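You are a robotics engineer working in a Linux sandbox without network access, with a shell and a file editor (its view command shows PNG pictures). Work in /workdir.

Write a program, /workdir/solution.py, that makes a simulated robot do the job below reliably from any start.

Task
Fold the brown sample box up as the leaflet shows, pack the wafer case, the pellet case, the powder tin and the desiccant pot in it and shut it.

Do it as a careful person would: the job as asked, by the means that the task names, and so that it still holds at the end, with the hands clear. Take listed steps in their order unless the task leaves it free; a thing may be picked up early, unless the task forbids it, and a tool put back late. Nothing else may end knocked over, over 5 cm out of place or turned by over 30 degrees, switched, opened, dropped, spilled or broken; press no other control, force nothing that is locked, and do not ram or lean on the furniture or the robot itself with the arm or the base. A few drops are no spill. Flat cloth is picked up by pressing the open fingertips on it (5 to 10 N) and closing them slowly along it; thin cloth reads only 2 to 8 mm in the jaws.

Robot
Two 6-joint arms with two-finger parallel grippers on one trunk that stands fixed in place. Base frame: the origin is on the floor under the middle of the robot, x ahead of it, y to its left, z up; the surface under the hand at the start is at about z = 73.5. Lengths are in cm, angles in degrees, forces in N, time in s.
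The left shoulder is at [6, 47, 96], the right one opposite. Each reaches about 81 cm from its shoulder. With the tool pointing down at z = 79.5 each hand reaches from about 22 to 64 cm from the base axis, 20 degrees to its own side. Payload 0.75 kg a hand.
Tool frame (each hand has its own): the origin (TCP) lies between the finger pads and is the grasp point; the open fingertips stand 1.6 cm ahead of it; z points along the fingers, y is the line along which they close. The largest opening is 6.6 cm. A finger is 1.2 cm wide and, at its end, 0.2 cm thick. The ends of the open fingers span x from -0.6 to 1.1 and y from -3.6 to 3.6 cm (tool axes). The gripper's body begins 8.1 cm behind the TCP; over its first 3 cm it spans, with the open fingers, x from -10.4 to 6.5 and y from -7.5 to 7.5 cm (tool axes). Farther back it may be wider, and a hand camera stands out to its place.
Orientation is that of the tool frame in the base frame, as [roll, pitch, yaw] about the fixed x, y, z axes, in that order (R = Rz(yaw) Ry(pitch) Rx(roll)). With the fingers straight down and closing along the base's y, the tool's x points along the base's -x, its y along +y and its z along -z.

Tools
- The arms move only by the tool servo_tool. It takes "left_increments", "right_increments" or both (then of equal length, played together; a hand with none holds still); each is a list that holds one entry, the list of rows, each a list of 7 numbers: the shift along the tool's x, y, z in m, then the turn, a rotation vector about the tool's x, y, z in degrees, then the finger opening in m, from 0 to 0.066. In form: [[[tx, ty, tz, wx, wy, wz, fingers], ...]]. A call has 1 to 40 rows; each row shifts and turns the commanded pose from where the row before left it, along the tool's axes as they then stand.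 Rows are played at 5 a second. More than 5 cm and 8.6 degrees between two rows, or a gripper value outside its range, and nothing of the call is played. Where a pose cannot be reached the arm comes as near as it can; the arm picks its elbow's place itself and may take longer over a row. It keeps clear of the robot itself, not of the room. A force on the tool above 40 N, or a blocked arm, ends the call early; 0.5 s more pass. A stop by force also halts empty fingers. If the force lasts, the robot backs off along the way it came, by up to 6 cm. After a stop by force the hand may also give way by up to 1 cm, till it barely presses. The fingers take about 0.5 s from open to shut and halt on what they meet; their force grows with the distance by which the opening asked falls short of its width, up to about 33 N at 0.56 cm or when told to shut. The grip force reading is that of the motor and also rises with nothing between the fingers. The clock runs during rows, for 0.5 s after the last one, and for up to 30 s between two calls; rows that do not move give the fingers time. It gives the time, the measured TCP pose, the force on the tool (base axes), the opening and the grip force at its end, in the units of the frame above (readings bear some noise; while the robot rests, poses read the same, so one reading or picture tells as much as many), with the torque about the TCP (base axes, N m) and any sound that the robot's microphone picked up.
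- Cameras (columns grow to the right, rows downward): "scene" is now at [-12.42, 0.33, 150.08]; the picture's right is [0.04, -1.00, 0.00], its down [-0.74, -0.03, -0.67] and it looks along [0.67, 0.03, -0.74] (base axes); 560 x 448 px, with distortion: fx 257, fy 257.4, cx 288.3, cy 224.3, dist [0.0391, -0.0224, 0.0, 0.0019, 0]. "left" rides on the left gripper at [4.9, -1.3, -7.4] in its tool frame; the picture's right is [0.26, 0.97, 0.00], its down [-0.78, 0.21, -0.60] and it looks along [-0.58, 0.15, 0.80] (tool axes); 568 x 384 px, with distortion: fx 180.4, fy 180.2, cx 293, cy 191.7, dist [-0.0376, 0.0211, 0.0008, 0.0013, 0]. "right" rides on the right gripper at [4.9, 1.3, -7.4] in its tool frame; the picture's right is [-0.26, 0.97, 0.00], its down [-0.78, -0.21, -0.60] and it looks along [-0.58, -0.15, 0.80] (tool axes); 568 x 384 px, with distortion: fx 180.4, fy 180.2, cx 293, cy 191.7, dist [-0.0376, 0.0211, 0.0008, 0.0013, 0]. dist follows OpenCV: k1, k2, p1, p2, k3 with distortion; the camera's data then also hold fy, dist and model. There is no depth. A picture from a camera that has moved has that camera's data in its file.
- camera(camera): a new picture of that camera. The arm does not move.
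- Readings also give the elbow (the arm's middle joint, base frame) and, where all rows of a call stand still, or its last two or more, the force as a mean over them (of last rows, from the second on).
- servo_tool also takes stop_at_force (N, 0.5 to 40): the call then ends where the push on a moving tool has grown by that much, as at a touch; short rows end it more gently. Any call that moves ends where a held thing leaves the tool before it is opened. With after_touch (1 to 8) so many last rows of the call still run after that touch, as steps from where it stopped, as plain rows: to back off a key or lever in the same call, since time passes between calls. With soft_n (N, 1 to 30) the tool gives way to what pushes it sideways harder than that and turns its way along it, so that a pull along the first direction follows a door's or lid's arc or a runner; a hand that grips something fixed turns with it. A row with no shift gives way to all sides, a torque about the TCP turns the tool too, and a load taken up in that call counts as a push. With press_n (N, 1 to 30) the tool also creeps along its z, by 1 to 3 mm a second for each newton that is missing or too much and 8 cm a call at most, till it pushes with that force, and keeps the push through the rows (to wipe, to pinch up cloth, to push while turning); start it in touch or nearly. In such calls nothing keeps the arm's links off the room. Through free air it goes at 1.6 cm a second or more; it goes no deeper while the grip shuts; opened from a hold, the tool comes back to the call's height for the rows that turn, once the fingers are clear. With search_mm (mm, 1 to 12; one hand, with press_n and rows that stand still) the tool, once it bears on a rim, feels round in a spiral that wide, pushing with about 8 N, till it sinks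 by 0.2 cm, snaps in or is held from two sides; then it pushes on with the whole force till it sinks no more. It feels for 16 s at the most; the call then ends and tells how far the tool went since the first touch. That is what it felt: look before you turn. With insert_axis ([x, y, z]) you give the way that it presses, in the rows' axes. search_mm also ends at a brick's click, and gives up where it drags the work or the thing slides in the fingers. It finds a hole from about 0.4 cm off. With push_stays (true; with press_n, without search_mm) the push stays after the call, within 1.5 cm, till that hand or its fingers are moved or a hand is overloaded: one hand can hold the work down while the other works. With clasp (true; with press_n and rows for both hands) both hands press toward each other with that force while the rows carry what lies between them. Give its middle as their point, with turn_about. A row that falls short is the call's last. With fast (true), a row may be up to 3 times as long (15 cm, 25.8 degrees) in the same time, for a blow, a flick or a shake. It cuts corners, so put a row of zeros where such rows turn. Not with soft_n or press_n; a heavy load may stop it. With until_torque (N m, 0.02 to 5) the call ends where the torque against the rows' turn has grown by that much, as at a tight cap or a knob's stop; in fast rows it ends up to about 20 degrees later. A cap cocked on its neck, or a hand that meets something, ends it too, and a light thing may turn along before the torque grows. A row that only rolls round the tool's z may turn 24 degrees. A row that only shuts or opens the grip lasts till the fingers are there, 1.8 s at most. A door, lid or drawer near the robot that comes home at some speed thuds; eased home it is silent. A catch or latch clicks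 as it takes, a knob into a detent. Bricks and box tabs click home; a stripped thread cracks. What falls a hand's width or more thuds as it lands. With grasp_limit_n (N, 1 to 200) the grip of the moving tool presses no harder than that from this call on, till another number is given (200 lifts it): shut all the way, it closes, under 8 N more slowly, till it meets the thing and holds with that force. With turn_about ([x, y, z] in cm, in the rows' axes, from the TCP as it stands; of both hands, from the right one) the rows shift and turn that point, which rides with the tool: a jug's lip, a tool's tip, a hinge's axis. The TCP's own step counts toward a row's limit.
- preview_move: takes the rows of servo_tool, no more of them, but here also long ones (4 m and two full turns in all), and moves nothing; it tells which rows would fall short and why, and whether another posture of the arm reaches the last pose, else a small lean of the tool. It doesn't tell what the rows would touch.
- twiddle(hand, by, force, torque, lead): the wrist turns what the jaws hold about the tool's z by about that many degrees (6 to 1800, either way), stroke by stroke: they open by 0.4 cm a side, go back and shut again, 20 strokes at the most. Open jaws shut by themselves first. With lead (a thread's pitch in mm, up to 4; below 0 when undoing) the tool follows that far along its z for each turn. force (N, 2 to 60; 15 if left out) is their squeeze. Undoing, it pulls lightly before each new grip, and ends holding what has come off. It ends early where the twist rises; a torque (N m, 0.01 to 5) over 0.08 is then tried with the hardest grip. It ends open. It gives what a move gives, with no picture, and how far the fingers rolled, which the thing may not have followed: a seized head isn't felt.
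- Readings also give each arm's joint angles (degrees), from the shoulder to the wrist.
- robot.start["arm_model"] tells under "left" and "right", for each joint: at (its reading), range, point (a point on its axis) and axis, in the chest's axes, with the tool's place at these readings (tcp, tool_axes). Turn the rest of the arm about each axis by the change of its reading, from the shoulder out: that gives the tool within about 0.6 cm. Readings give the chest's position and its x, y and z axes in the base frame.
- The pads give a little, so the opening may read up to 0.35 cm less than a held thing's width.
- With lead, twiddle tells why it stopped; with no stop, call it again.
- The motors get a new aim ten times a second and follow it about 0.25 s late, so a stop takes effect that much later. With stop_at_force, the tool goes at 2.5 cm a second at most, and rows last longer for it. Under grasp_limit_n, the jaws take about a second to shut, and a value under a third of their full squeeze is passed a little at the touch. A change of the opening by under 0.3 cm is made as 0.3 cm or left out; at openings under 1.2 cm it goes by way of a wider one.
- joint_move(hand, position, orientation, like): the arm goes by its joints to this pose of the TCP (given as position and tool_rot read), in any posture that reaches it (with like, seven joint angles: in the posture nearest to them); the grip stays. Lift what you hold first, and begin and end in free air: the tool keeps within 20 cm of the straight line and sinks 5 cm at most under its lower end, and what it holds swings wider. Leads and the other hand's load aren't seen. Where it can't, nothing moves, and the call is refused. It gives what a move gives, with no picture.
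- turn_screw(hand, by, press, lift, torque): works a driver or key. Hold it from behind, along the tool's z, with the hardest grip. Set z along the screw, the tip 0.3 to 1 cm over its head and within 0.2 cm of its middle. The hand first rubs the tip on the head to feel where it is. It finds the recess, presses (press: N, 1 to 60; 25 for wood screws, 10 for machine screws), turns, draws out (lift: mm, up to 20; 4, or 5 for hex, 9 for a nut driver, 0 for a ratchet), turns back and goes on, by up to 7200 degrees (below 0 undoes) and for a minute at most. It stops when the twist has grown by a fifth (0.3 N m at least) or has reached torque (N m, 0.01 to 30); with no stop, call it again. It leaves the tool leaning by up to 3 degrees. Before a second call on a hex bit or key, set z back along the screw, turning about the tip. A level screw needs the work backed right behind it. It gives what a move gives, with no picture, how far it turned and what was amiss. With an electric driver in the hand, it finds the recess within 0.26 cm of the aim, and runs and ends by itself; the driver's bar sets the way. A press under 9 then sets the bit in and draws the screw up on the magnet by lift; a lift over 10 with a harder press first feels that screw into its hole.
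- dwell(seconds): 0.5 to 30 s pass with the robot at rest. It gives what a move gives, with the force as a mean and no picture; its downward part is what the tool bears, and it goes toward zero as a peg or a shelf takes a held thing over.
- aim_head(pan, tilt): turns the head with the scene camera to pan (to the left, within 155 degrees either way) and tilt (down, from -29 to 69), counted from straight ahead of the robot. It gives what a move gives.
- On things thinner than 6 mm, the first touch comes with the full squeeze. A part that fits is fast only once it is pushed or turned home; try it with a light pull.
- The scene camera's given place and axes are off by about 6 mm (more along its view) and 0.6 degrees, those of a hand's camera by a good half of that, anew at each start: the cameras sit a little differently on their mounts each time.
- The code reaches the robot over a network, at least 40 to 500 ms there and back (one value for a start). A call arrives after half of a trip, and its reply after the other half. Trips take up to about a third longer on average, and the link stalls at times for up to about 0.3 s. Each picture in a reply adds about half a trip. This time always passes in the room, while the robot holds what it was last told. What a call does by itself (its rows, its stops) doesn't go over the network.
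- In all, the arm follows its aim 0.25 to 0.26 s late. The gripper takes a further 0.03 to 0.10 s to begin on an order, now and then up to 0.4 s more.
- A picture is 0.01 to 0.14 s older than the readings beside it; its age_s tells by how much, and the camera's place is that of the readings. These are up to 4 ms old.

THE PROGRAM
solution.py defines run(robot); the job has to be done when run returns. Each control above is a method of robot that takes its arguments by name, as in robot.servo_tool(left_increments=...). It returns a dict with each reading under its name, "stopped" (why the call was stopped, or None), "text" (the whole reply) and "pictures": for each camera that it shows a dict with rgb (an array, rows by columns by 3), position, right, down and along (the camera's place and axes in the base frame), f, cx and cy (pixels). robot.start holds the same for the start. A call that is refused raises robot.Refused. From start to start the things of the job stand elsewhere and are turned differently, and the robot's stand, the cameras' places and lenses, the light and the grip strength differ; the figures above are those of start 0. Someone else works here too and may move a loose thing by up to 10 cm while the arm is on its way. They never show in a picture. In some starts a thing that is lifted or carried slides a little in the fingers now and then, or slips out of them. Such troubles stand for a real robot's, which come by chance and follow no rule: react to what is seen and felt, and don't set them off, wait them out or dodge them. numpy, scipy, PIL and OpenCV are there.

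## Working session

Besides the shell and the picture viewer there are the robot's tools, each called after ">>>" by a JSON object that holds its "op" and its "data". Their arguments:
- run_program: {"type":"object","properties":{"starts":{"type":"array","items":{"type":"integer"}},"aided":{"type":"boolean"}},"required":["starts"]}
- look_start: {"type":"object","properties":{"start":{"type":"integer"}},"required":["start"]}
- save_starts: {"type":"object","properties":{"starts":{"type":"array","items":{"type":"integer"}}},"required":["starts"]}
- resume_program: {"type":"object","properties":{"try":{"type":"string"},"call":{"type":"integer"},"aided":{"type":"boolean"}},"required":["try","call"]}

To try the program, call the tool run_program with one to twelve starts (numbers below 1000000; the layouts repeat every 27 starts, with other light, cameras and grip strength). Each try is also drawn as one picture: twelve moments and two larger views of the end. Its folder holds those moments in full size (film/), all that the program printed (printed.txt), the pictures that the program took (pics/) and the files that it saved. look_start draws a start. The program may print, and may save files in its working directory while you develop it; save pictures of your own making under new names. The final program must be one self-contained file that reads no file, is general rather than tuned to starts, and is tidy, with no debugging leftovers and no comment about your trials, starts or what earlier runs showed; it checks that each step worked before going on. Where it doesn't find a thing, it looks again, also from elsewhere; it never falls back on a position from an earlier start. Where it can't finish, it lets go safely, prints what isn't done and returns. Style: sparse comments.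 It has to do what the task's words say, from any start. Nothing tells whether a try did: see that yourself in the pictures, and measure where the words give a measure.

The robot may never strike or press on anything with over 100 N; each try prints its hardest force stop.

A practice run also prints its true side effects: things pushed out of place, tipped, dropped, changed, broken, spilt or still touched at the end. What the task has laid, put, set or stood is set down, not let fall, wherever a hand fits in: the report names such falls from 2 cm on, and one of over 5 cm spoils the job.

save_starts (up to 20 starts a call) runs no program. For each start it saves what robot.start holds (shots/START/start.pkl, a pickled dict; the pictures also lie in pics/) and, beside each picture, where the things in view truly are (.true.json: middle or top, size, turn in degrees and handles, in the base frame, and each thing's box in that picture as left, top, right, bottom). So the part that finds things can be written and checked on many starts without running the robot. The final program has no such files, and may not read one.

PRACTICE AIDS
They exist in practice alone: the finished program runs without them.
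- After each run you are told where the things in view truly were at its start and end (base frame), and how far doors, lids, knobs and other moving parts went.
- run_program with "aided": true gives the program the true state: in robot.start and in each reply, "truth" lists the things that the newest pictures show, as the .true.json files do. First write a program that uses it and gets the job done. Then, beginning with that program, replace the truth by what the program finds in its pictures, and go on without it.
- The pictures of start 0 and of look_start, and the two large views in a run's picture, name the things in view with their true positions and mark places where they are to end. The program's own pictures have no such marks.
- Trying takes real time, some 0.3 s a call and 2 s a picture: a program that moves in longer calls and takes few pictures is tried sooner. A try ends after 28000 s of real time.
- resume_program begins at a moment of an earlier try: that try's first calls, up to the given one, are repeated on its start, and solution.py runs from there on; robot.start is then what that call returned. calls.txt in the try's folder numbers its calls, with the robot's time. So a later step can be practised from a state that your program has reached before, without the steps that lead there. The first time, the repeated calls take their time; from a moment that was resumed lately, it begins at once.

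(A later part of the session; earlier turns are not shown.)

```bash
cd /workdir && cat fold.py && cat job0.py && cat dev0.py
```

```text
# ---------------------------------------------------------------- the job

PLACE = (41.5, -6.2, -5.)
CREASE = 3.8e-4     # N m per degree and cm


def rest(angle):
    """The angle that a crease springs back to."""
    return .555 * angle - 4.2


class Job:
    def __init__(self, robot):
        self.robot, self.body = robot, Body(robot)
        self.move = self.body.move

    def assign(self, box):
        self.box = box
        self.fore, self.aft = (self.body.right, self.body.left)[::box.lid]

    def axes(self):
        return self.box.axes.T[:2]

    def upright(self, arm, lean=0., tilt=0.):
        """Closing across the box, leaning to the arm's own end of it."""
        U, V = self.axes()
        return hand(U, tilt, V if arm is self.aft else -V, lean)

    def rise(self, arm, height):
        p = arm.aimed()[0]
        return [Way(rows=2)] * bool(arm.push.any()) + [Way([p[0], p[1], max(p[2], TABLE + height)])]

    def hold(self, arm, u, v, lean, force=18, height=CARD, gap=6.6):
        R, at = self.upright(arm, lean), self.box.at
        height += .45 * sin(lean)
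        return arm, self.rise(arm, 9) + [Way(at(u, v, 9), R, gap), Way(at(u, v, height + 1.2)),
                                         Way(at(u, v, height), step=.5), Way(push=-force * UP, rows=4)]

    def prop(self, arm, u, v, tilt, force=18):
        U, V = self.axes()
        at, R = self.box.at, hand(V if arm is self.aft else -V, tilt, -U, 0)
        return arm, self.rise(arm, 9) + [Way(at(u, v, 9), R, 0), Way(at(u, v, 1.5)),
                                         Way(at(u, v, CARD + .1), step=.5), Way(push=-force * UP, rows=4)]

    def brace(self, force=18):
        """Clamps the near side upright and bears down, which holds the box and stops the front wall."""
        arm, at = self.aft, self.box.at
        R = self.upright(arm, 32, -15)
        self.move((arm, self.rise(arm, 9) + [Way(at(-10, 2, 8), R, 5), Way(at(-8.9, 1, 2.8), step=1.5),
                                             Way(at(-8.4, .5, 1.3), gap=3, rows=2), Way(gap=0, rows=6), Way(rows=2),
                                             Way(at(-8.2, .5, .6), push=-force * UP, rows=4)]), grasp_limit_n=25)

    def pinch_up(self, arm, hinge, out, side, length, lean=0.):
        """Starts a flat flap: one finger stands beside its crease, the other lifts it by its edge."""
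        hinge, out, side = self.box.at(*hinge), self.box.axes @ [*out, 0], self.box.axes @ [*side, 0]
        gap, press = min(6.6, length + 2.2), -22 * UP - 3 * out
        R = hand(out, 4.5, side, lean)
        outer, edge = finger(R, out, gap), hinge + length * out
        foot = edge - (gap + .25) * out + CARD * UP
        ways = self.rise(arm, 7) + [
            Way(edge + .9 * out + 7 * UP, R, gap, point=outer), Way(edge + .9 * out + 1.2 * UP, point=outer),
            Way(edge + .9 * out, push=-2 * UP, step=.5, point=outer),
            Way(edge - .25 * out, push=-2 * UP - 3 * out, step=.4, point=outer), Way(push=press, rows=4)]
        self.move((arm, ways))
        ways = []
        for tilt in 3, 1.9, .8, -.3, -1.4:
            gap -= .32
            inner = finger(R, -out, max(gap, length + .8))
            ways += [Way(foot, hand(out, tilt, side, lean), gap, press, point=inner), Way(push=press, point=inner)]
        self.move((arm, ways), grasp_limit_n=7)
        self.move((arm, [Way(foot, hand(out, -22, side, lean), push=press, rows=6, point=inner)]))
        self.snap('pinched')
        self.move((arm, [Way(push=press / 4, rows=2, point=inner), Way(gap=length + 1.4, point=inner),
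                         Way(foot + .7 * UP + .4 * out, point=inner),
                         Way(edge + .8 * out + 3.8 * UP, rows=2, point=finger(R, out, length + 1.4))]))

    def start_flap(self, arm, name, *where):
        for _ in range(3):
            self.pinch_up(arm, *where)
            if self.look('started', name) > 5:
                return

    def sweep(self, arm, hinge, out, side, length, width, top, tilt=30., lean=0., late=(10., 25.), gap=4.):
        """Goes under a started flap and bends it over to `top` degrees."""
        hinge, out, side = self.box.at(*hinge), self.box.axes @ [*out, 0], self.box.axes @ [*side, 0]
        R = hand(out, tilt, side, lean)
        outer = finger(R, out, gap)
        edge, low, r = hinge + length * out, .45 * sin(lean) * UP, length - 1.1

        def arc(a, r, R=None, step=.8):
            normal = cos(a) * UP - sin(a) * out
            force = CREASE * width * (.445 * a + 12.6) / (r if a > 70 else length) * 100
            return Way(hinge + .12 * UP + r * (cos(a) * out + sin(a) * UP) - .12 * normal + low * abs(cos(a)), R,
                       push=force * normal, step=step, point=outer)
        self.move((arm, [Way(edge + 1.2 * out + 2.5 * UP, R, gap, point=outer), Way(edge + 1.2 * out + UP, point=outer),
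                         Way(edge + 1.2 * out + low, push=-UP, step=.5, point=outer),
                         Way(edge - .7 * out + low, push=-UP - 1.5 * out, step=.5, point=outer),
                         arc(15, length - .9, step=.5), arc(35, length - 1.1, step=.6),
                         arc(60, r, hand(out, late[0], side, late[1]), .6)] +
                   [arc(a, r) for a in np.linspace(60, top, 7)[1:]] + [arc(top, r)]), grasp_limit_n=200)
        self.snap('swept')
        back = [arc(a, r, step=1.5) for a in np.linspace(top, rest(top) - 25, 5)[1:]]
        for way, k in zip(back, (.6, .3, 0, 0)):
            way.push = way.push * k
        self.move((arm, back + [Way(back[-1].p + 5 * UP, point=outer)]))

    def fold_side(self, s):
        name = 'far side' if s > 0 else 'near side'
        U, V = self.axes()
        self.move((self.aft, self.rise(self.aft, 9) + [Way(self.box.at(0, 14, 10), hand(V, 35, -U, 0))]))
        self.start_flap(self.fore, name, (8.1 * s, -5.5), (s, 0), (0, -1), 4.85)
        U, V = self.axes()
        lean = 28 if s > 0 else 5
        self.move((self.fore, [Way(self.box.at(11 * s, -6, 7), hand(s * U, 20, -V, lean))]))
        self.move(self.prop(self.aft, -2 * s, 5, 35))
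        self.sweep(self.fore, (8.1 * s, -4.5), (s, 0), (0, -1), 4.85, 17, 158,
                   *((22, 28, (10, 25)) if s > 0 else (26, 5, (5, 15))))
        self.box.angle[name] = 80
        self.look(name)

    def fold_wing(self, s):
        U, V = self.axes()
        self.move((self.fore, self.rise(self.fore, 10) + [Way(self.box.at(0, 3, 10), hand(-V, 22, -U, 0))]))
        if s:
            hinge, out, side, length = (7.75 * s, 23), (s, 0), (0, 1), 3.95
        else:
            hinge, out, side, length = (-3, 26.7), (0, 1), (-1, 0), 3.98
        self.start_flap(self.aft, {1: 'far wing', -1: 'near wing', 0: 'flap'}[s], hinge, out, side, length)
        tilt, lean, late = {1: (22, 28, (10, 28)), -1: (26, 10, (8, 20)), 0: (30, 0, (28, 0))}[s]
        A = self.box.axes
        self.move((self.aft, [Way(self.box.at(*np.add(hinge, np.multiply(out, 3.5)), 6), hand(A @ [*out, 0], tilt, A @ [*side, 0], lean))]))
        self.move(self.prop(self.fore, -2.5 * s, 16.5 if s else 15, 22, 22))
        self.sweep(self.aft, hinge, out, side, length, 13 if s else 6, 178 if s else 110, tilt, lean, late)
        self.move((self.aft, self.rise(self.aft, 9) + [Way(self.box.at(0, 30, 12), hand(V, 22, -U, 0))]))
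        self.part(-3, 30)
        self.look('wing')

    def nudge(self, arm, s):
        """Takes up the slack that folding the ears has left in a side's crease."""
        R, name = self.upright(arm, 25, -10 * s), 'far side' if s > 0 else 'near side'

        def spot(a):
            return self.box.on(name, [s * 12, -4.5, -.4], **{name: a})
        self.move((arm, self.rise(arm, 8) + [Way(spot(50) + 4 * UP, R, 0), Way(spot(50), step=1.5), Way(spot(75)),
                                             Way(spot(97), step=.6), Way(spot(60), step=1), Way(spot(60) + 5 * UP)]))

    def fold_ear(self, arm, s, start=-60):
        end = 1 if arm is self.aft else -1
        near = 'far ' if s > 0 else 'near '
        name = near + ('back ear' if end > 0 else 'front ear')

        def spot(a):
            return self.box.on(name, [s * 11.1, end * 11.4, -.5], **{name: a})
        R = self.upright(arm, 30, -15 if s > 0 else 0)
        ways = self.rise(arm, 8) + [Way(spot(start) + 5 * UP, R, 0), Way(spot(start), step=1.5)]
        ways += [Way(spot(a), step=1.2) for a in np.arange(170, start, -21)[::-1]]
        self.move((arm, ways))
        self.snap(name)
        self.move((arm, [Way(spot(a), step=2) for a in np.linspace(150, 65, 5)] + [Way(spot(65) + 5 * UP)]))
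        self.box.angle[name] = 85

    def fold_ears(self):
        self.move((self.aft, self.rise(self.aft, 9) + [Way(self.box.at(0, 15, 10))]))
        self.move(self.prop(self.fore, 0, -5, 35))
        for s in (1, -1):
            self.fold_ear(self.aft, s)
        self.move((self.fore, self.rise(self.fore, 10) + [Way(self.box.at(0, -16, 10))]))
        self.look('back ears')
        self.move(self.prop(self.aft, 0, 3.3, 35))
        for s in (1, -1):
            self.fold_ear(self.fore, s)
            self.nudge(self.fore, s)
        self.look('front ears')

    def lean_on_ridge(self):
        U, V = self.axes()
        at = self.box.at
        self.move((self.fore, self.rise(self.fore, 8) + [
            Way(at(0, -7, 7.5), hand(-V, 46, -U, 0), 0), Way(at(0, -6.5, 6), step=1), Way(at(0, -6.5, 5.1), step=.4),
            Way(push=2 * V - 16 * UP, rows=4)]))

    def again(self):
        self.box.angle['far side'] = self.box.angle['near side'] = 90
        self.lean_on_ridge()
        self.fold_ear(self.aft, 1, 55)
        self.part()
        self.look('again')

    def nudges(self):
        for s in (1, -1):
            self.nudge(self.fore, s)
        self.look('nudged')

    def part(self, fore=-12, aft=22, height=12):
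        U, V = self.axes()
        self.move(*[(arm, self.rise(arm, height) + [Way(self.box.at(0, v, height), hand(side, 22, -U, 0))])
                    for arm, v, side in ((self.fore, fore, -V), (self.aft, aft, V))])

    def shift(self, *place):
        for i in range(3):
            d = np.array(place) - self.box.pose
            if np.abs(d[:2]).max() < .6 and abs(d[2]) < 1.6:
                break
            self.part(-3, 20, 10)
            self.move(self.prop(self.aft, 0, 20, 15, 10), self.prop(self.fore, 0, -1, 18, 10))
            goal, plans = Box(*place, self.box.lid), []
            for arm, u, v in (self.fore, 0, -1), (self.aft, 0, 20):
                p = goal.at(u, v, CARD + .1)
                f = unit(p - self.box.at(u, v, CARD + .1)) * 5 - 10 * UP
                plans.append((arm, [Way(push=f), Way(p, push=f, rows=10), Way(push=f, rows=2), Way(rows=2), Way(p + 9 * UP)]))
            self.move(*plans)
            self.look('shifted')

    def on_wall(self, front, top, inner, tilt, gap, r, force, towards=1, clear=0., step=.8):
        """A fingertip on the outer face of the inner wall, r from its crease."""
        U, V = self.axes()
        R = hand(-V, tilt, -U, 0)
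        a = front + top + inner
        return Way(self.box.on('inner', [3.5, -13.2 - r, -.25 - clear], front=front, top=top, inner=inner), R, gap,
                   force * (cos(a) * UP + sin(a) * V), step=step, point=finger(R, towards * V, gap))

    def stand_side(self, tilt):
        R = self.upright(self.aft, 32, tilt)
        return self.aft, [Way(self.box.at(-8.1, .5, .6), R, push=self.aft.push, rows=6)]

    def raise_front(self):
        arm, push = self.fore, self.on_wall
        U, V = self.axes()
        self.move((arm, self.rise(arm, 9) + [Way(self.box.at(0, -17, 9), hand(-V, 4, -U, 0), 6.6)]))
        self.brace()
        self.look('braced')
        if P.get('pinch', 1):
            self.start_flap(arm, 'inner', (0, -13.2), (0, -1), (-1, 0), 4.6)
        else:
            self.cheat('inner', 8), self.cheat('top', 4)
        U, V = self.axes()
        at = self.box.at
        R = hand(-V, 32, -U, 0)
        outer = finger(R, -V, 4)
        r = P.get('r', 3.6)
        self.move((arm, [Way(at(3.5, -19.5, 3), R, 4, point=outer), Way(at(3.5, -19.5, 1), point=outer),
                         Way(at(3.5, -19.5), push=-UP, step=.5, point=outer),
                         Way(at(3.5, -17.2), push=-UP + V, step=.5, point=outer)] +
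                   [push(*a, 32, 4, r, f, -1) for *a, f in ((8, 3, 5, 1), (25, 6, 7, 1), (50, 9, 10, 1.5), (78, 10, 11, 2))]),
                  grasp_limit_n=200)
        self.snap('up')
        self.move(self.stand_side(P.get('bt', 1)))
        self.snap('stood')
        self.move((arm, [push(90, 22, 19, 32, 2, r, 4, -1), push(90, 45, 20, 28, 1, r, 5, -1)]))
        self.snap('open')
        self.move((arm, [push(90, 63, 20, 22, 1, r, 5, -1), push(88, P.get('t1', 84), 22, 15, 1, r, 6, -1)]))
        self.snap('down')
        self.move((arm, [push(88, 60, 12, 22, 1, r, 1, -1, step=1.2), push(80, 45, 8, 32, 1, r, 0, -1, step=1.2),
                         push(45, 42, 6, 40, 1, r, 0, -1, 1, 1.5), Way(at(3.5, -17, 7))]))
        self.look('half')

    def roll_front(self):
        arm, push = self.fore, self.on_wall
        U, V = self.axes()
        at = self.box.at
        r = P.get('r2', 3.4)
        self.move((arm, [push(40, 30, 10, 42, 4.5, r, 0, clear=2, step=2), push(47, 40, 10, 42, 4.5, r, 0),
                         push(70, 50, 12, 40, 5, r, 2), push(88, 55, 15, 32, 6, r, 4)]), grasp_limit_n=200)
        self.snap('up2')
        self.move((arm, [push(88, 80, 20, 20, 6, r, 6)]))
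        self.snap('a')
        self.move((arm, [push(85, 90, 35, 10, 5, r, 7)]))
        self.snap('b')
        self.move((arm, [push(87, 90, 58, 3, 3.2, r, 7)]))
        self.snap('c')
        h = 1.3
        self.move((arm, [Way(at(3.5, -7.33, h), hand(-V, 0, -U, 0), gap=1.8, push=2 * V, rows=3), Way(gap=0, push=2 * V, rows=3),
                         Way(at(3.5, -7.33, h + .4), push=2 * V + 3 * UP, rows=3), Way(push=2 * V + 3 * UP, rows=2)]))
        self.snap('d')
        self.move((arm, [Way(at(3.5, -7.33, h - .5), push=2 * V - 22 * UP, rows=6), Way(push=2 * V - 22 * UP)]), grasp_limit_n=14)
        self.snap('pulled')
        self.move((arm, [Way(push=-4 * UP, rows=2), Way(gap=3, rows=4), Way(at(3.5, -7.33, 8))]))
        if self.look('free', 'inner') < 170:
            raise Failed('sprung')
        self.move((arm, [Way(at(1.5, -7.15, 7), self.upright(arm, 3), 5), Way(at(1.5, -7.15, 5), step=.5), Way(push=-12 * UP, rows=3)]))
        self.snap('pressed')
        self.move((arm, [Way(push=-24 * UP, rows=3)]))
        self.snap('pressed')
        self.move((arm, [Way(rows=2), Way(at(3.5, -7.33, 10))]))
        self.look('front')
        self.move((self.aft, [Way(rows=2), Way(gap=3, rows=2), Way(at(-8.1, 3, 9))]))

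    def pack(self, name):
        width, u, v = {'wafer case': (4.6, -2.8, 3.2), 'pellet case': (3.6, 3.2, 3.2), 'powder tin': (4.4, -2.8, -2.3),
                       'desiccant pot': (3.6, 3.2, -2.3)}[name]
        p, yaw = self.find(name)
        arm = self.body.left if p[1] > 0 else self.body.right
        U, V = self.axes()
        lean = 18 if arm is self.aft else 10
        R = self.upright(arm, lean)
        want = atan2(*(arm.shoulder - p)[1::-1]) - atan2(R[1, 0], R[0, 0])
        if 'case' in name:
            step = 90 if name == 'wafer case' else 180
            base = yaw + 90 - self.box.pose[2]
            want = base + np.round((want - base) / step) * step
        S = rz(want) @ R
        low = .45 + .45 * sin(lean)
        point = TIP - [0, 0, .7]
        spot = np.array([p[0], p[1], TABLE + low + .7])
        self.move((arm, self.rise(arm, 12) + [Way(spot + 11 * UP, S, 6.6, point=point), Way(spot + 3 * UP, point=point),
                                              Way(spot, step=1, point=point), Way(rows=1, point=point),
                                              Way(gap=width - 1.5, rows=4, point=point), Way(rows=2, point=point),
                                              Way(spot + 11 * UP, point=point)]), grasp_limit_n=12)
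        self.snap('picked')
        goal = self.box.at(u, v, CARD + low + .7)
        self.move((arm, [Way(goal + 10 * UP, R, point=point), Way(goal + 5 * UP, point=point), Way(goal + UP, step=1.5, point=point),
                         Way(goal, push=-3 * UP, step=.4, point=point), Way(push=-3 * UP, rows=1, point=point)]))
        self.move((arm, [Way(gap=arm.opening + .8, rows=2, point=point), Way(goal + 6 * UP, step=1.5, point=point),
                         Way(goal + 11 * UP + (12 if arm is self.aft else -12) * V, point=point)]))
        self.look('packed')

    def on_lid(self, back, lid, tilt, gap, r, force, clear=0., step=1.2):
        """The lower fingertip on the outer face of the lid, r from its crease."""
        U, V = self.axes()
        R, a = hand(V, tilt, -U, 0), back + lid
        return Way(self.box.on('lid', [-2, 12.4 + r, -.25 - clear], back=back, lid=lid), R, gap,
                   force * (cos(a) * UP - sin(a) * V), step=step, point=finger(R, V, gap))

    def raise_back(self):
        U, V = self.axes()
        at, arm, push = self.box.at, self.aft, self.on_lid
        self.part()
        R = hand(-V, -3, -U, 0)
        self.move((self.fore, [Way(at(0, -7.33, 8), R, 2.6), Way(at(0, -7.33, 3.6), step=1.5), Way(gap=0, rows=4), Way(rows=2),
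                               Way(push=3 * V - 15 * UP, rows=4)]), grasp_limit_n=30)
        R = self.upright(arm, 10, 4)

        def spot(a):
            return self.box.on('near wing', [-9.4, 21.5, 0], back=.78 * a, lid=.22 * a, **{'near wing': 93})
        self.move((arm, [Way(spot(0) + 6 * UP, R, 3), Way(spot(0), step=1.5), Way(gap=0, rows=4), Way(rows=2)] +
                   [Way(spot(a), R=self.upright(arm, 10 - a / 2, 4), push=1.5 * UP, step=1) for a in (10, 25, 40, 52)]), grasp_limit_n=8)
        self.snap('lifted')
        self.move((arm, [Way(spot(22), self.upright(arm, 0, 4), step=1.5), Way(gap=3, rows=2), Way(spot(22) + 7 * UP - 2 * V)]))
        self.look('ajar')
        self.move((arm, [Way(at(0, 29, 15), hand(V, 35, -U, 0), 6.6), push(2, 0, 42, 6.6, 17, 0, step=3), push(2, 0, 42, 6.6, 12.6, 0)] +
                   [push(*a, 42, 6.6, 12.6, 1) for a in ((8, 3), (20, 6), (35, 10), (55, 12), (75, 13), (89, 16))]), grasp_limit_n=200)
        self.snap('back up')
        self.move((arm, [push(70, 12, 40, 6.6, 13, 0, step=2), push(45, 6, 40, 6.6, 13, 0, step=2), push(38, 4, 40, 6.6, 13, 0, 1.5, 2)]))
        self.look('back')

    def astride(self, lid, flap, r, force, gap=None, tilt=None, clear=0., step=1.):
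        """One fingertip on the lid, r from its crease, the other on the flap."""
        U, V = self.axes()
        top = self.box.on('lid', [1.5, 12.4 + r, -.15], back=89, lid=lid)
        span = top - self.box.on('flap', [1.5, 29.5, -.15], back=89, lid=lid, flap=flap)
        gap = np.linalg.norm(span) if gap is None else gap
        R = hand(-V, atan2(span[2], span @ V) if tilt is None else tilt, -U, 0)
        return Way(top + clear * (UP - V / 7), R, gap, force[0] * V - force[1] * UP, step=step, point=finger(R, V, gap))

    def shut_lid(self):
        U, V = self.axes()
        at, aft, fore, push, pinch = self.box.at, self.aft, self.fore, self.on_lid, self.astride
        self.move((fore, [Way(rows=2), Way(gap=2.6, rows=2)]))
        self.lean_on_ridge()
        self.move((aft, [push(*a, t, g, r, 1.5) for *a, t, g, r in (
            (50, 8, 42, 6.6, 12.5), (70, 12, 46, 6.6, 12.5), (89, 18, 54, 6.6, 12.2), (90, 38, 57, 6.6, 11.5),
            (90, 46, 57, 0, 10.5))]))
        self.snap('over')
        self.move((fore, [Way(rows=2), Way(at(0, -11, 8)), Way(at(1.5, -12, 16), hand(-V, 20, -U, 0)),
                          pinch(55, 73, 12.3, (0, 0), 6.6, 12, 4, 2.5)]))
        self.move((aft, [push(90, 55, 55, 0, 10.3, 1.8)]))
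        self.move((fore, [pinch(55, 73, 12.3, (0, 1), 6.6, 12), pinch(64, 73, 12.3, (0, 1.5), 6.6, 12)]))
        self.snap('handed')
        self.move((aft, [push(90, 55, 55, 0, 9, 0, 1.5), Way(at(1.5, 11, 9), hand(V, 40, -U, 0), step=2),
                         Way(at(1.5, 10, 3.6), step=2), Way(at(1.5, 8.1, 3.6), push=-V, step=.5)]))
        self.snap('backed')
        back = Way(at(1.5, 8.1, 3.6), push=-2 * V, rows=5)
        self.move((fore, [pinch(64, 60, 12.2, (0, 1.5)), pinch(65, 85, 12, (1.5, 2), step=.3), pinch(67, 110, 11.8, (2, 3), step=.25)]),
                  (aft, [Way(push=-V, rows=3), back]), grasp_limit_n=200)
        self.snap('bent')
        self.move((fore, [pinch(80, 110, 11.6, (2, 3), step=.5)]))
        self.snap('entered')
        self.move((fore, [pinch(82, 90, 11.6, (1, 3), 4.2, 18), pinch(84, 90, 11.6, (0, 4), 6.6, 0),
                          pinch(91, 90, 11.6, (0, 8), 6.6, 0, step=.4), pinch(91, 90, 11.6, (0, 8), 6.6, 0)]))
        self.snap('home')
        self.move((fore, [Way(rows=2), Way(at(0, -10, 13))]), (aft, [Way(rows=2), Way(at(0, 14, 10))]))
        self.look('shut')


# ---------------------------------------------------------------- the job

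# For the calibration: how far the camera swings outward, the hand tilts back and outward, and its height.
SURVEY = ((20, 0, 10, 16), (0, -5, 35, 8), (-15, 25, 5, 7), (45, -15, -5, 9),
          (90, 25, 10, 7), (100, -22, 28, 8), (80, 0, 0, 11), (30, 10, 25, 6))


class Job:
    def __init__(self, robot):
        self.robot, self.body = robot, Body(robot)
        self.eyes, self.move = Eyes(self.body), self.body.move

    def rise(self, arm, height):
        p = arm.aimed()[0]
        return [Way(rows=2)] * bool(arm.push.any()) + [Way([p[0], p[1], max(p[2], TABLE + height)], give=30)]

    def aside(self):
        """Takes the hands out of the way, and a picture of the table."""
        self.move(*[(arm, self.rise(arm, 14) + [Way([32, arm.shoulder[1], 96], DOWN, step=4.5, give=30)]) for arm in self.body.arms])
        return self.eyes.take(self.eyes.head)[0]

    def spot(self, v, span):
        """A place across the blank at v, as near to the arms' best reach as `span` allows."""
        return np.clip(42 - self.box.at(0, v)[0], -span, span), v

    def calibrate(self):
        self.box = self.eyes.search(self.aside())
        self.fore, self.aft = (self.body.right, self.body.left)[::self.box.lid]
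        views = []
        for swing, back, out, height in SURVEY:
            plans = []
            for arm, v in (self.fore, -9), (self.aft, 21):
                R = turn([arm.sign * out, -back, 0]) @ rz(arm.sign * swing) @ DOWN
                sight = R @ [-.25, 0, 1]
                p = self.box.at(*self.spot(v, 6)) + sight / sight[2] * height
                for k in np.linspace(0, 1, 11):
                    there = p + k * ([40, -28 * arm.sign, p[2]] - p)
                    if arm.reach(there, R, give=0) is not None:
                        break
                plans.append((arm, [Way(there, R, 6.6, step=4.5)]))
            self.move(*plans)
            views += self.eyes.take(*self.body.arms)
        self.scene = self.aside()
        return self.eyes.fit(self.box, views + [self.scene], (4, 3, 2, 1.2, .7, .4, .25, .25), learn=True)

# ---- dev helpers
import pickle,os
np.set_printoptions(precision=2, suppress=True, linewidth=200)
STD = ('time','left_','right_','chest','head pan','left joints','right joints')
def say(*a):
    with open('log.txt','a') as f: print(*a,file=f)
def _note(self, o, rows):
    ex=' | '.join(l for l in o['text'].split('\n') if not l.startswith(STD))[:200]
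    for a in rows:
        p,R=a.aimed(); R2=a.place(a.q)[1]
        say('%.1f'%o['time'],a.name[0],('# '+ex) if ex else '','aim',p-[0,0,TABLE],'err',a.tip()-p,'rot',rotvec(R2@R.T).round(1),'push',a.push.round(0),'F',a.force.round(0),'gap',a.opening,o[a.name+'_grasp_force'])
Body.note=_note
TRUTH={}
def _take(self,*holders):
    out=[]
    for h in holders:
        o=self.robot.camera(camera=h.name); out.append(View(o['pictures'][h.name],h))
        for t in o.get('truth') or []: TRUTH[t['name']]=t
        with open('views.pkl','ab') as f: pickle.dump(dict(name=h.name,q=h.q,error=h.error,truth=o.get('truth'),gap=getattr(h,'opening',0)),f)
    return out
Eyes.take=_take
def run(robot):
    J=Job(robot); B=J.body
    say('share',J.calibrate(),J.box.pose,TRUTH['brown sample box'])
    for h in J.eyes.holders: say(h.name,h.error)
    for n in('wafer case','pellet case','powder tin','desiccant pot'):
        p=np.array(TRUTH[n]['centre']); arm=B.left if p[1]>8 else B.right
        R=rz(atan2(*(p-arm.shoulder)[1::-1]))@DOWN
        J.move((arm,J.rise(arm,10)+[Way(p+[.5,-.5,7],R,6.6,give=40)])); J.eyes.take(arm)
    for arm in B.arms:
        p=np.array([38,arm.shoulder[1]*.7,90.]); say('joint_move')
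        o=robot.joint_move(hand=arm.name,position=list(p),orientation=[180,0,180]); B.read(o); say(o['text'][-300:] if 0 else '',arm.read_pose[0]-p)
        arm.halted(); arm.sent=(p,DOWN); arm.aim=arm.pull=arm.reach(*arm.place(arm.q),point=np.zeros(3))
    for d in([2,2,3],[-2,-2,-3],[2,-2,3],[-2,2,-3]):
        J.move(*[(a,[Way(np.array([38,a.shoulder[1]*.7,88.])+d,DOWN)]) for a in B.arms])
```

```bash
cd /workdir && cat tr.sh lg.sh f.sh; ls runs | tail -20; ls runs/033* runs/035* | head -60; cat shots/0/pics/000_scene.true.json | head -c 5000
```

```text
#!/bin/bash
r=$(ls -d runs/${1:-}* | tail -1); grep -E "TRUTH|#|FAIL" $r/log.txt | sed "s/rot \[[^]]*\]//; s/  */ /g; s/${DROP:-zzz}//g; s/ TRUTH //; s/, 73.[67]\]/]/" | cut -c1-${W:-150}
#!/bin/bash
cat runs/$1/log.txt | sed 's/rot \[[^]]*\]//; s/  */ /g' | cut -c1-${2:-130}
sed 's/[LR]fear=[0-9]* //g; s/[LR]side=[0-9]* //g; s/fW=[0-9]* //; s/innerW=[0-9]*//; s/Wtop=[0-9]* //; s/TRUTH//; s/rot \[[^]]*\]//; s/  */ /g' | cut -c1-${1:-140}
020_start5
021_start10
022_start10
023_start10
023_start23
024_start10
025_start10
026_start10
027_start10
028_start10
029_start10
030_start10
031_start10
032_start10
033_start10
034_start27
035_start27
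035_start28
035_start42
035_start44
runs/033_start10:
calls.txt
film
film.png
log.pkl
log.txt
pics
printed.txt
solution.py
stages.pkl

runs/035_start27:
calls.txt
film
film.png
log.txt
pics
printed.txt
solution.py
views.pkl

runs/035_start28:
calls.txt
film
film.png
log.txt
pics
printed.txt
solution.py
views.pkl

runs/035_start42:
calls.txt
film
film.png
log.txt
pics
printed.txt
solution.py
views.pkl

runs/035_start44:
calls.txt
film
film.png
log.txt
pics
printed.txt
solution.py
views.pkl
{"time_s": 0.0, "things": [{"name": "brown sample box", "centre": [45.7, 13.5, 73.6], "size": [16.3, 15.3, 0.3], "yaw": -169.0, "tilt": 0, "foot_top_z": [73.5, 73.8], "box": [237, 225, 281, 264]}, {"name": "wafer case", "centre": [57.3, 34.9, 74.4], "size": [4.6, 4.6, 1.8], "yaw": 119.0, "tilt": 0, "foot_top_z": [73.5, 75.3], "box": [200, 211, 215, 224]}, {"name": "brown sample box inside", "top": [45.8, 13.4, 73.8], "size": [13.6, 11.6], "yaw": -169.0}, {"name": "pellet case", "centre": [50.2, 45.4, 74.4], "size": [4.8, 3.6, 1.8], "yaw": 161.0, "tilt": 0, "foot_top_z": [73.5, 75.3], "box": [168, 223, 184, 237]}, {"name": "powder tin", "centre": [55.1, -35.4, 74.5], "size": [4.4, 4.4, 2.0], "yaw": -173.0, "tilt": 0, "foot_top_z": [73.5, 75.5], "box": [379, 222, 392, 234]}, {"name": "desiccant pot", "centre": [42.0, -20.1, 74.5], "size": [3.6, 3.6, 2.0], "yaw": 95.0, "tilt": 0, "foot_top_z": [73.5, 75.5], "box": [344, 248, 355, 259]}, {"name": "brown sample box right lid wing", "centre": [40.2, -7.9, 73.6], "handles": [[39.1, -9.2, 73.6]], "moves": "turns", "axis": [-0.19, 0.98, 0.0], "pivot": [41.9, -7.2, 73.6], "now": 0.0, "shut_open": [90.0, 0.0], "box": [296, 251, 331, 264]}, {"name": "brown sample box right back ear", "centre": [37.3, 1.7, 73.6], "handles": [[38.1, -0.3, 73.6]], "moves":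 "turns", "axis": [-0.98, -0.19, 0.0], "pivot": [36.7, 4.3, 73.6], "now": 0.0, "shut_open": [90.0, 0.0], "box": [280, 257, 297, 270]}, {"name": "brown sample box lid", "centre": [49.5, -5.7, 73.6], "moves": "turns", "axis": [-0.98, -0.19, 0.0], "pivot": [48.1, 1.3, 73.6], "now": 0.0, "shut_open": [90.0, 0.0], "box": [287, 221, 332, 257]}, {"name": "brown sample box back wall", "centre": [47.7, 3.6, 73.6], "moves": "turns", "axis": [-0.98, -0.19, 0.0], "pivot": [47.2, 6.0, 73.6], "now": -0.0, "shut_open": [90.0, 0.0], "box": [276, 223, 294, 259]}, {"name": "brown sample box right side", "centre": [35.4, 11.5, 73.6], "moves": "turns", "axis": [-0.19, 0.98, 0.0], "pivot": [37.7, 12.0, 73.6], "now": -0.0, "shut_open": [90.0, 0.0], "box": [237, 259, 282, 276]}, {"name": "brown sample box lid flap", "centre": [51.2, -14.7, 73.6], "handles": [[51.5, -15.9, 73.6]], "moves": "turns", "axis": [-0.98, -0.19, 0.0], "pivot": [50.9, -12.7, 73.6], "now": 0.0, "shut_open": [90.0, 0.0], "box": [323, 222, 342, 251]}, {"name": "brown sample box inner wall", "centre": [42.8, 28.8, 73.6], "handles": [[42.5, 30.3, 73.6]], "moves": "turns", "axis": [0.98, 0.19, 0.0], "pivot": [43.2, 26.4, 73.6], "now": 0.0, "shut_open": [90.0, 0.0], "box": [207, 231, 222, 267]}, {"name": "brown sample box wall top", "centre": [43.3, 26.1, 73.6], "moves": "turns", "axis": [0.98, 0.19, 0.0], "pivot": [43.3, 25.8, 73.6], "now": -0.0, "shut_open": [90.0, 0.0], "box": [221, 231, 224, 266]}, {"name": "brown sample box front wall", "centre": [43.8, 23.4, 73.6], "moves": "turns", "axis": [0.98, 0.19, 0.0], "pivot": [44.3, 21.1, 73.6], "now": -0.0, "shut_open": [90.0, 0.0], "box": [223, 229, 238, 267]}, {"name": "brown sample box right front ear", "centre": [33.4, 21.6, 73.6], "handles": [[33.4, 23.9, 73.6]], "moves":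 "turns", "axis": [0.98, 0.19, 0.0], "pivot": [33.9, 18.7, 73.6], "now": -0.0, "shut_open": [90.0, 0.0], "box": [220, 265, 238, 278]}]}
```

```bash
cd /workdir && for r in 026 027 028 029 030 031 032 033; do echo "== $r"; grep -a "^STAGES" runs/${r}*/solution.py | cut -c1-400; grep -a "STAGE" runs/${r}*/log.txt | tr '\n' ' ' | cut -c1-500; echo; done; W=130 ./tr.sh 033 | sh f.sh 130 | head -70
```

```text
== 026
STAGES=['raise_front()', 'roll_front()', 'shift(41.5,-13,2)', 'fold_wing(1)', 'shift(44.5,-13,2)', 'fold_wing(-1)', 'fold_wing(0)', 'end']
# STAGE raise_front() call 54 # STAGE roll_front() call 67 # STAGE shift(41.5,-13,2) call 85 # STAGE fold_wing(1) call 89 # STAGE shift(44.5,-13,2) call 102 

== 027
STAGES=['raise_front()', 'roll_front()', 'shift(41.5,-13,2)', 'fold_wing(1)', 'shift(44.5,-13,2)', 'fold_wing(-1)', 'fold_wing(0)', 'shift(42,-4,0)', 'part()', 'pack("wafer case")', 'pack("pellet case")', 'pack("powder tin")', 'pack("desiccant pot")', 'raise_back()', 'shut_lid()', 'end']
# STAGE raise_front() call 54 # STAGE roll_front() call 73 # STAGE shift(41.5,-13,2) call 86 # STAGE fold_wing(1) call 94 # STAGE shift(44.5,-13,2) call 107 # STAGE fold_wing(-1) call 111 

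== 028
STAGES=['roll_front()', 'shift(41.5,-13,2)', 'fold_wing(1)', 'shift(44.5,-15,2)', 'fold_wing(-1)', 'fold_wing(0)', 'shift(42,-4,0)', 'part()', 'pack("wafer case")', 'pack("pellet case")', 'pack("powder tin")', 'pack("desiccant pot")', 'raise_back()', 'shut_lid()', 'end']
# STAGE roll_front() call 73 

== 029
STAGES=['roll_front()', 'shift(41.5,-13,2)', 'fold_wing(1)', 'shift(44.5,-15,2)', 'fold_wing(-1)', 'fold_wing(0)', 'shift(42,-4,0)', 'part()', 'pack("wafer case")', 'pack("pellet case")', 'pack("powder tin")', 'pack("desiccant pot")', 'raise_back()', 'shut_lid()', 'end']
# STAGE roll_front() call 73 # STAGE shift(41.5,-13,2) call 94 # STAGE fold_wing(1) call 98 

== 030
STAGES=['shift(41.5,-12.5,8)', 'fold_wing(1)', 'shift(44.5,-16.5,0)', 'fold_wing(-1)', 'fold_wing(0)', 'shift(42,-4,0)', 'part()', 'pack("wafer case")', 'pack("pellet case")', 'pack("powder tin")', 'pack("desiccant pot")', 'raise_back()', 'shut_lid()', 'end']
# STAGE shift(41.5,-12.5,8) call 98 # STAGE fold_wing(1) call 106 # STAGE shift(44.5,-16.5,0) call 121 # STAGE fold_wing(-1) call 133 # STAGE fold_wing(0) call 148 # STAGE shift(42,-4,0) call 163 # STAGE part() call 171 # STAGE pack("wafer case") call 172 # STAGE pack("pellet case") call 178 # STAGE pack("powder tin") call 184 # STAGE pack("desiccant pot") call 190 # STAGE raise_back() call 196 # STAGE shut_lid() call 207 # STAGE end call 219 

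== 031
STAGES=['again()', 'pack("wafer case")', 'pack("pellet case")', 'pack("powder tin")', 'pack("desiccant pot")', 'raise_back()', 'shut_lid()', 'end']
# STAGE again() call 172 # STAGE pack("wafer case") call 178 # STAGE pack("pellet case") call 184 # STAGE pack("powder tin") call 190 # STAGE pack("desiccant pot") call 196 # STAGE raise_back() call 202 # STAGE shut_lid() call 213 # STAGE end call 226 

== 032
STAGES=['fold_wing(0)', 'shift(42,-4,0)', 'part()', 'again()', 'pack("wafer case")', 'pack("pellet case")', 'pack("powder tin")', 'pack("desiccant pot")', 'raise_back()', 'shut_lid()', 'end']
# STAGE fold_wing(0) call 148 # STAGE shift(42,-4,0) call 163 # STAGE part() call 171 # STAGE again() call 172 # STAGE pack("wafer case") call 178 # STAGE pack("pellet case") call 184 # STAGE pack("powder tin") call 190 # STAGE pack("desiccant pot") call 196 # STAGE raise_back() call 202 # STAGE shut_lid() call 213 # STAGE end call 231 

== 033
STAGES=['fold_wing(0)', 'shift(42,-4,0)', 'part()', 'again()', 'pack("wafer case")', 'pack("pellet case")', 'pack("powder tin")', 'pack("desiccant pot")', 'raise_back()', 'shut_lid()', 'end']
# STAGE fold_wing(0) call 148 # STAGE shift(42,-4,0) call 163 # STAGE part() call 171 # STAGE again() call 172 # STAGE pack("wafer case") call 178 # STAGE pack("pellet case") call 184 # STAGE pack("powder tin") call 190 # STAGE pack("desiccant pot") call 196 # STAGE raise_back() call 202 # STAGE shut_lid() call 213 # STAGE end call 231 

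# STAGE fold_wing(0) call 148
pinched [45.7, -18.1] 1.0 0 Lbear=87 Lwing=94 Rbear=80 Rwing=95 flap=36
_started [45.7, -18.2] 1.0 0 Lbear=87 Lwing=94 Rbear=80 flap=14 
swept [45.7, -18.2] 1.0 0 Lbear=87 Lwing=94 Rbear=80 Rwing=95 flap=114 
_wing [45.7, -18.2] 1.0 0 Lbear=87 Rbear=80 Rwing=95 flap=60 
# STAGE shift(42,-4,0) call 163
_shifted [42.6, -5.1] 1.0 0 Lwing=94 Rwing=95 flap=59 
_shifted [42.1, -4.1] 0.0 0 Lbear=86 Lwing=94 Rwing=95 flap=59 
# STAGE part() call 171
# STAGE again() call 172
far back ear [42.1, -4.1] 0.0 0 Lbear=86 Rbear=162 Rwing=95 
_again [42.1, -4.1] 0.0 0 Lwing=94 Rwing=95 flap=59 
# STAGE pack("wafer case") call 178
picked [42.1, -4.1] 0.0 0 Lwing=94 Rbear=88 Rwing=95 flap=59 
waf [43. 31.7 85.3] pel [57. 41.1 74.4] pow [ 52.6 -29.8 74.5] des [ 44.6 -43.2 74.5]
_packed [42.1, -4.1] 0.0 0 Lbear=86 Lwing=94 Rbear=88 Rwing=95 
waf [39.1 -1.7 74.7] pel [57. 41.1 74.4] pow [ 52.6 -29.8 74.5] des [ 44.6 -43.2 74.5]
# STAGE pack("pellet case") call 184
picked [42.1, -4.1] 0.0 0 Lbear=86 Rbear=88 flap=59 
waf [39.1 -1.7 74.7] pel [56.8 40.7 85.2] pow [ 52.6 -29.8 74.5] des [ 44.6 -43.2 74.5]
_packed [42.1, -4.1] 0.0 0 Lbear=86 Lwing=94 Rbear=88 Rwing=95 
waf [39.1 -1.7 74.7] pel [44.8 -1.6 74.7] pow [ 52.6 -29.8 74.5] des [ 44.6 -43.2 74.5]
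# STAGE pack("powder tin") call 190
picked [42.1, -4.1] 0.0 0 Lbear=86 Lwing=94 Rbear=88 Rwing=95 flap=59
waf [39.1 -1.7 74.7] pel [44.8 -1.6 74.7] pow [ 52.5 -29.8 85.2] des [ 44.6 -43.2 74.5]
_packed [42.1, -4.1] 0.0 0 Lbear=86 Lwing=94 Rbear=88 Rwing=95 
waf [39.1 -1.7 74.7] pel [44.8 -1.5 74.7] pow [39.2 -6.5 74.8] des [ 44.6 -43.2 74.5]
# STAGE pack("desiccant pot") call 196
picked [42.1, -4.1] 0.0 0 Lbear=86 Lwing=94 Rbear=88 Rwing=95 flap=59
waf [39.1 -1.7 74.7] pel [44.8 -1.5 74.7] pow [39.2 -6.5 74.8] des [ 44.5 -43. 85.5]
_packed [42.1, -4.1] 0.0 0 Lbear=86 Lwing=94 Rbear=88 Rwing=95 
waf [39.1 -1.7 74.7] pel [44.8 -1.5 74.7] pow [39.2 -6.5 74.8] des [45.2 -6.5 74.8]
# STAGE raise_back() call 202
lifted [42.0, -3.7, 73.9] 0.0 2 Lbear=87 Lwing=92 bW=41 flap=59 lid=6
_ajar [42.0, -3.7] 0.0 0 Lbear=87 Lwing=93 Rbear=88 flap=59 
back up [41.9, -3.7] 0.0 0 Lwing=93 Rwing=95 flap=59 lid=14
_back [41.9, -3.7] 0.0 0 Lwing=93 Rwing=95 flap=59 
# STAGE shut_lid() call 213
over [41.8, -3.9] 0.0 0 Lwing=93 Rwing=95 bW=90 flap=59 lid=46
handed [41.8, -3.9] 0.0 0 Lwing=93 Rbear=90 Rwing=95 bW=90 flap=59 lid=61
backed [41.8, -3.9] 0.0 0 Lwing=93 Rbear=90 Rwing=95 bW=90 flap=59 lid=62
bent [42.0, -4.0] 0.0 0 Lwing=93 Rbear=89 Rwing=95 bW=86 flap=106 lid=75
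entered [42.1, -3.9] 0.0 0 Lwing=93 Rbear=89 Rwing=94 bW=87 flap=106 lid=85
home [41.8, -4.5] -2.0 0 Lwing=93 Rbear=90 Rwing=94 bW=88 flap=85 lid=95
_shut [41.8, -4.5] -2.0 0 Lwing=93 Rbear=90 Rwing=94 bW=88 flap=85 lid=95
waf [38.8 -2.1 74.7] pel [44.6 -2.1 74.7] pow [38.8 -7. 74.8] des [44.8 -7.1 74.8]
# STAGE end call 231
```

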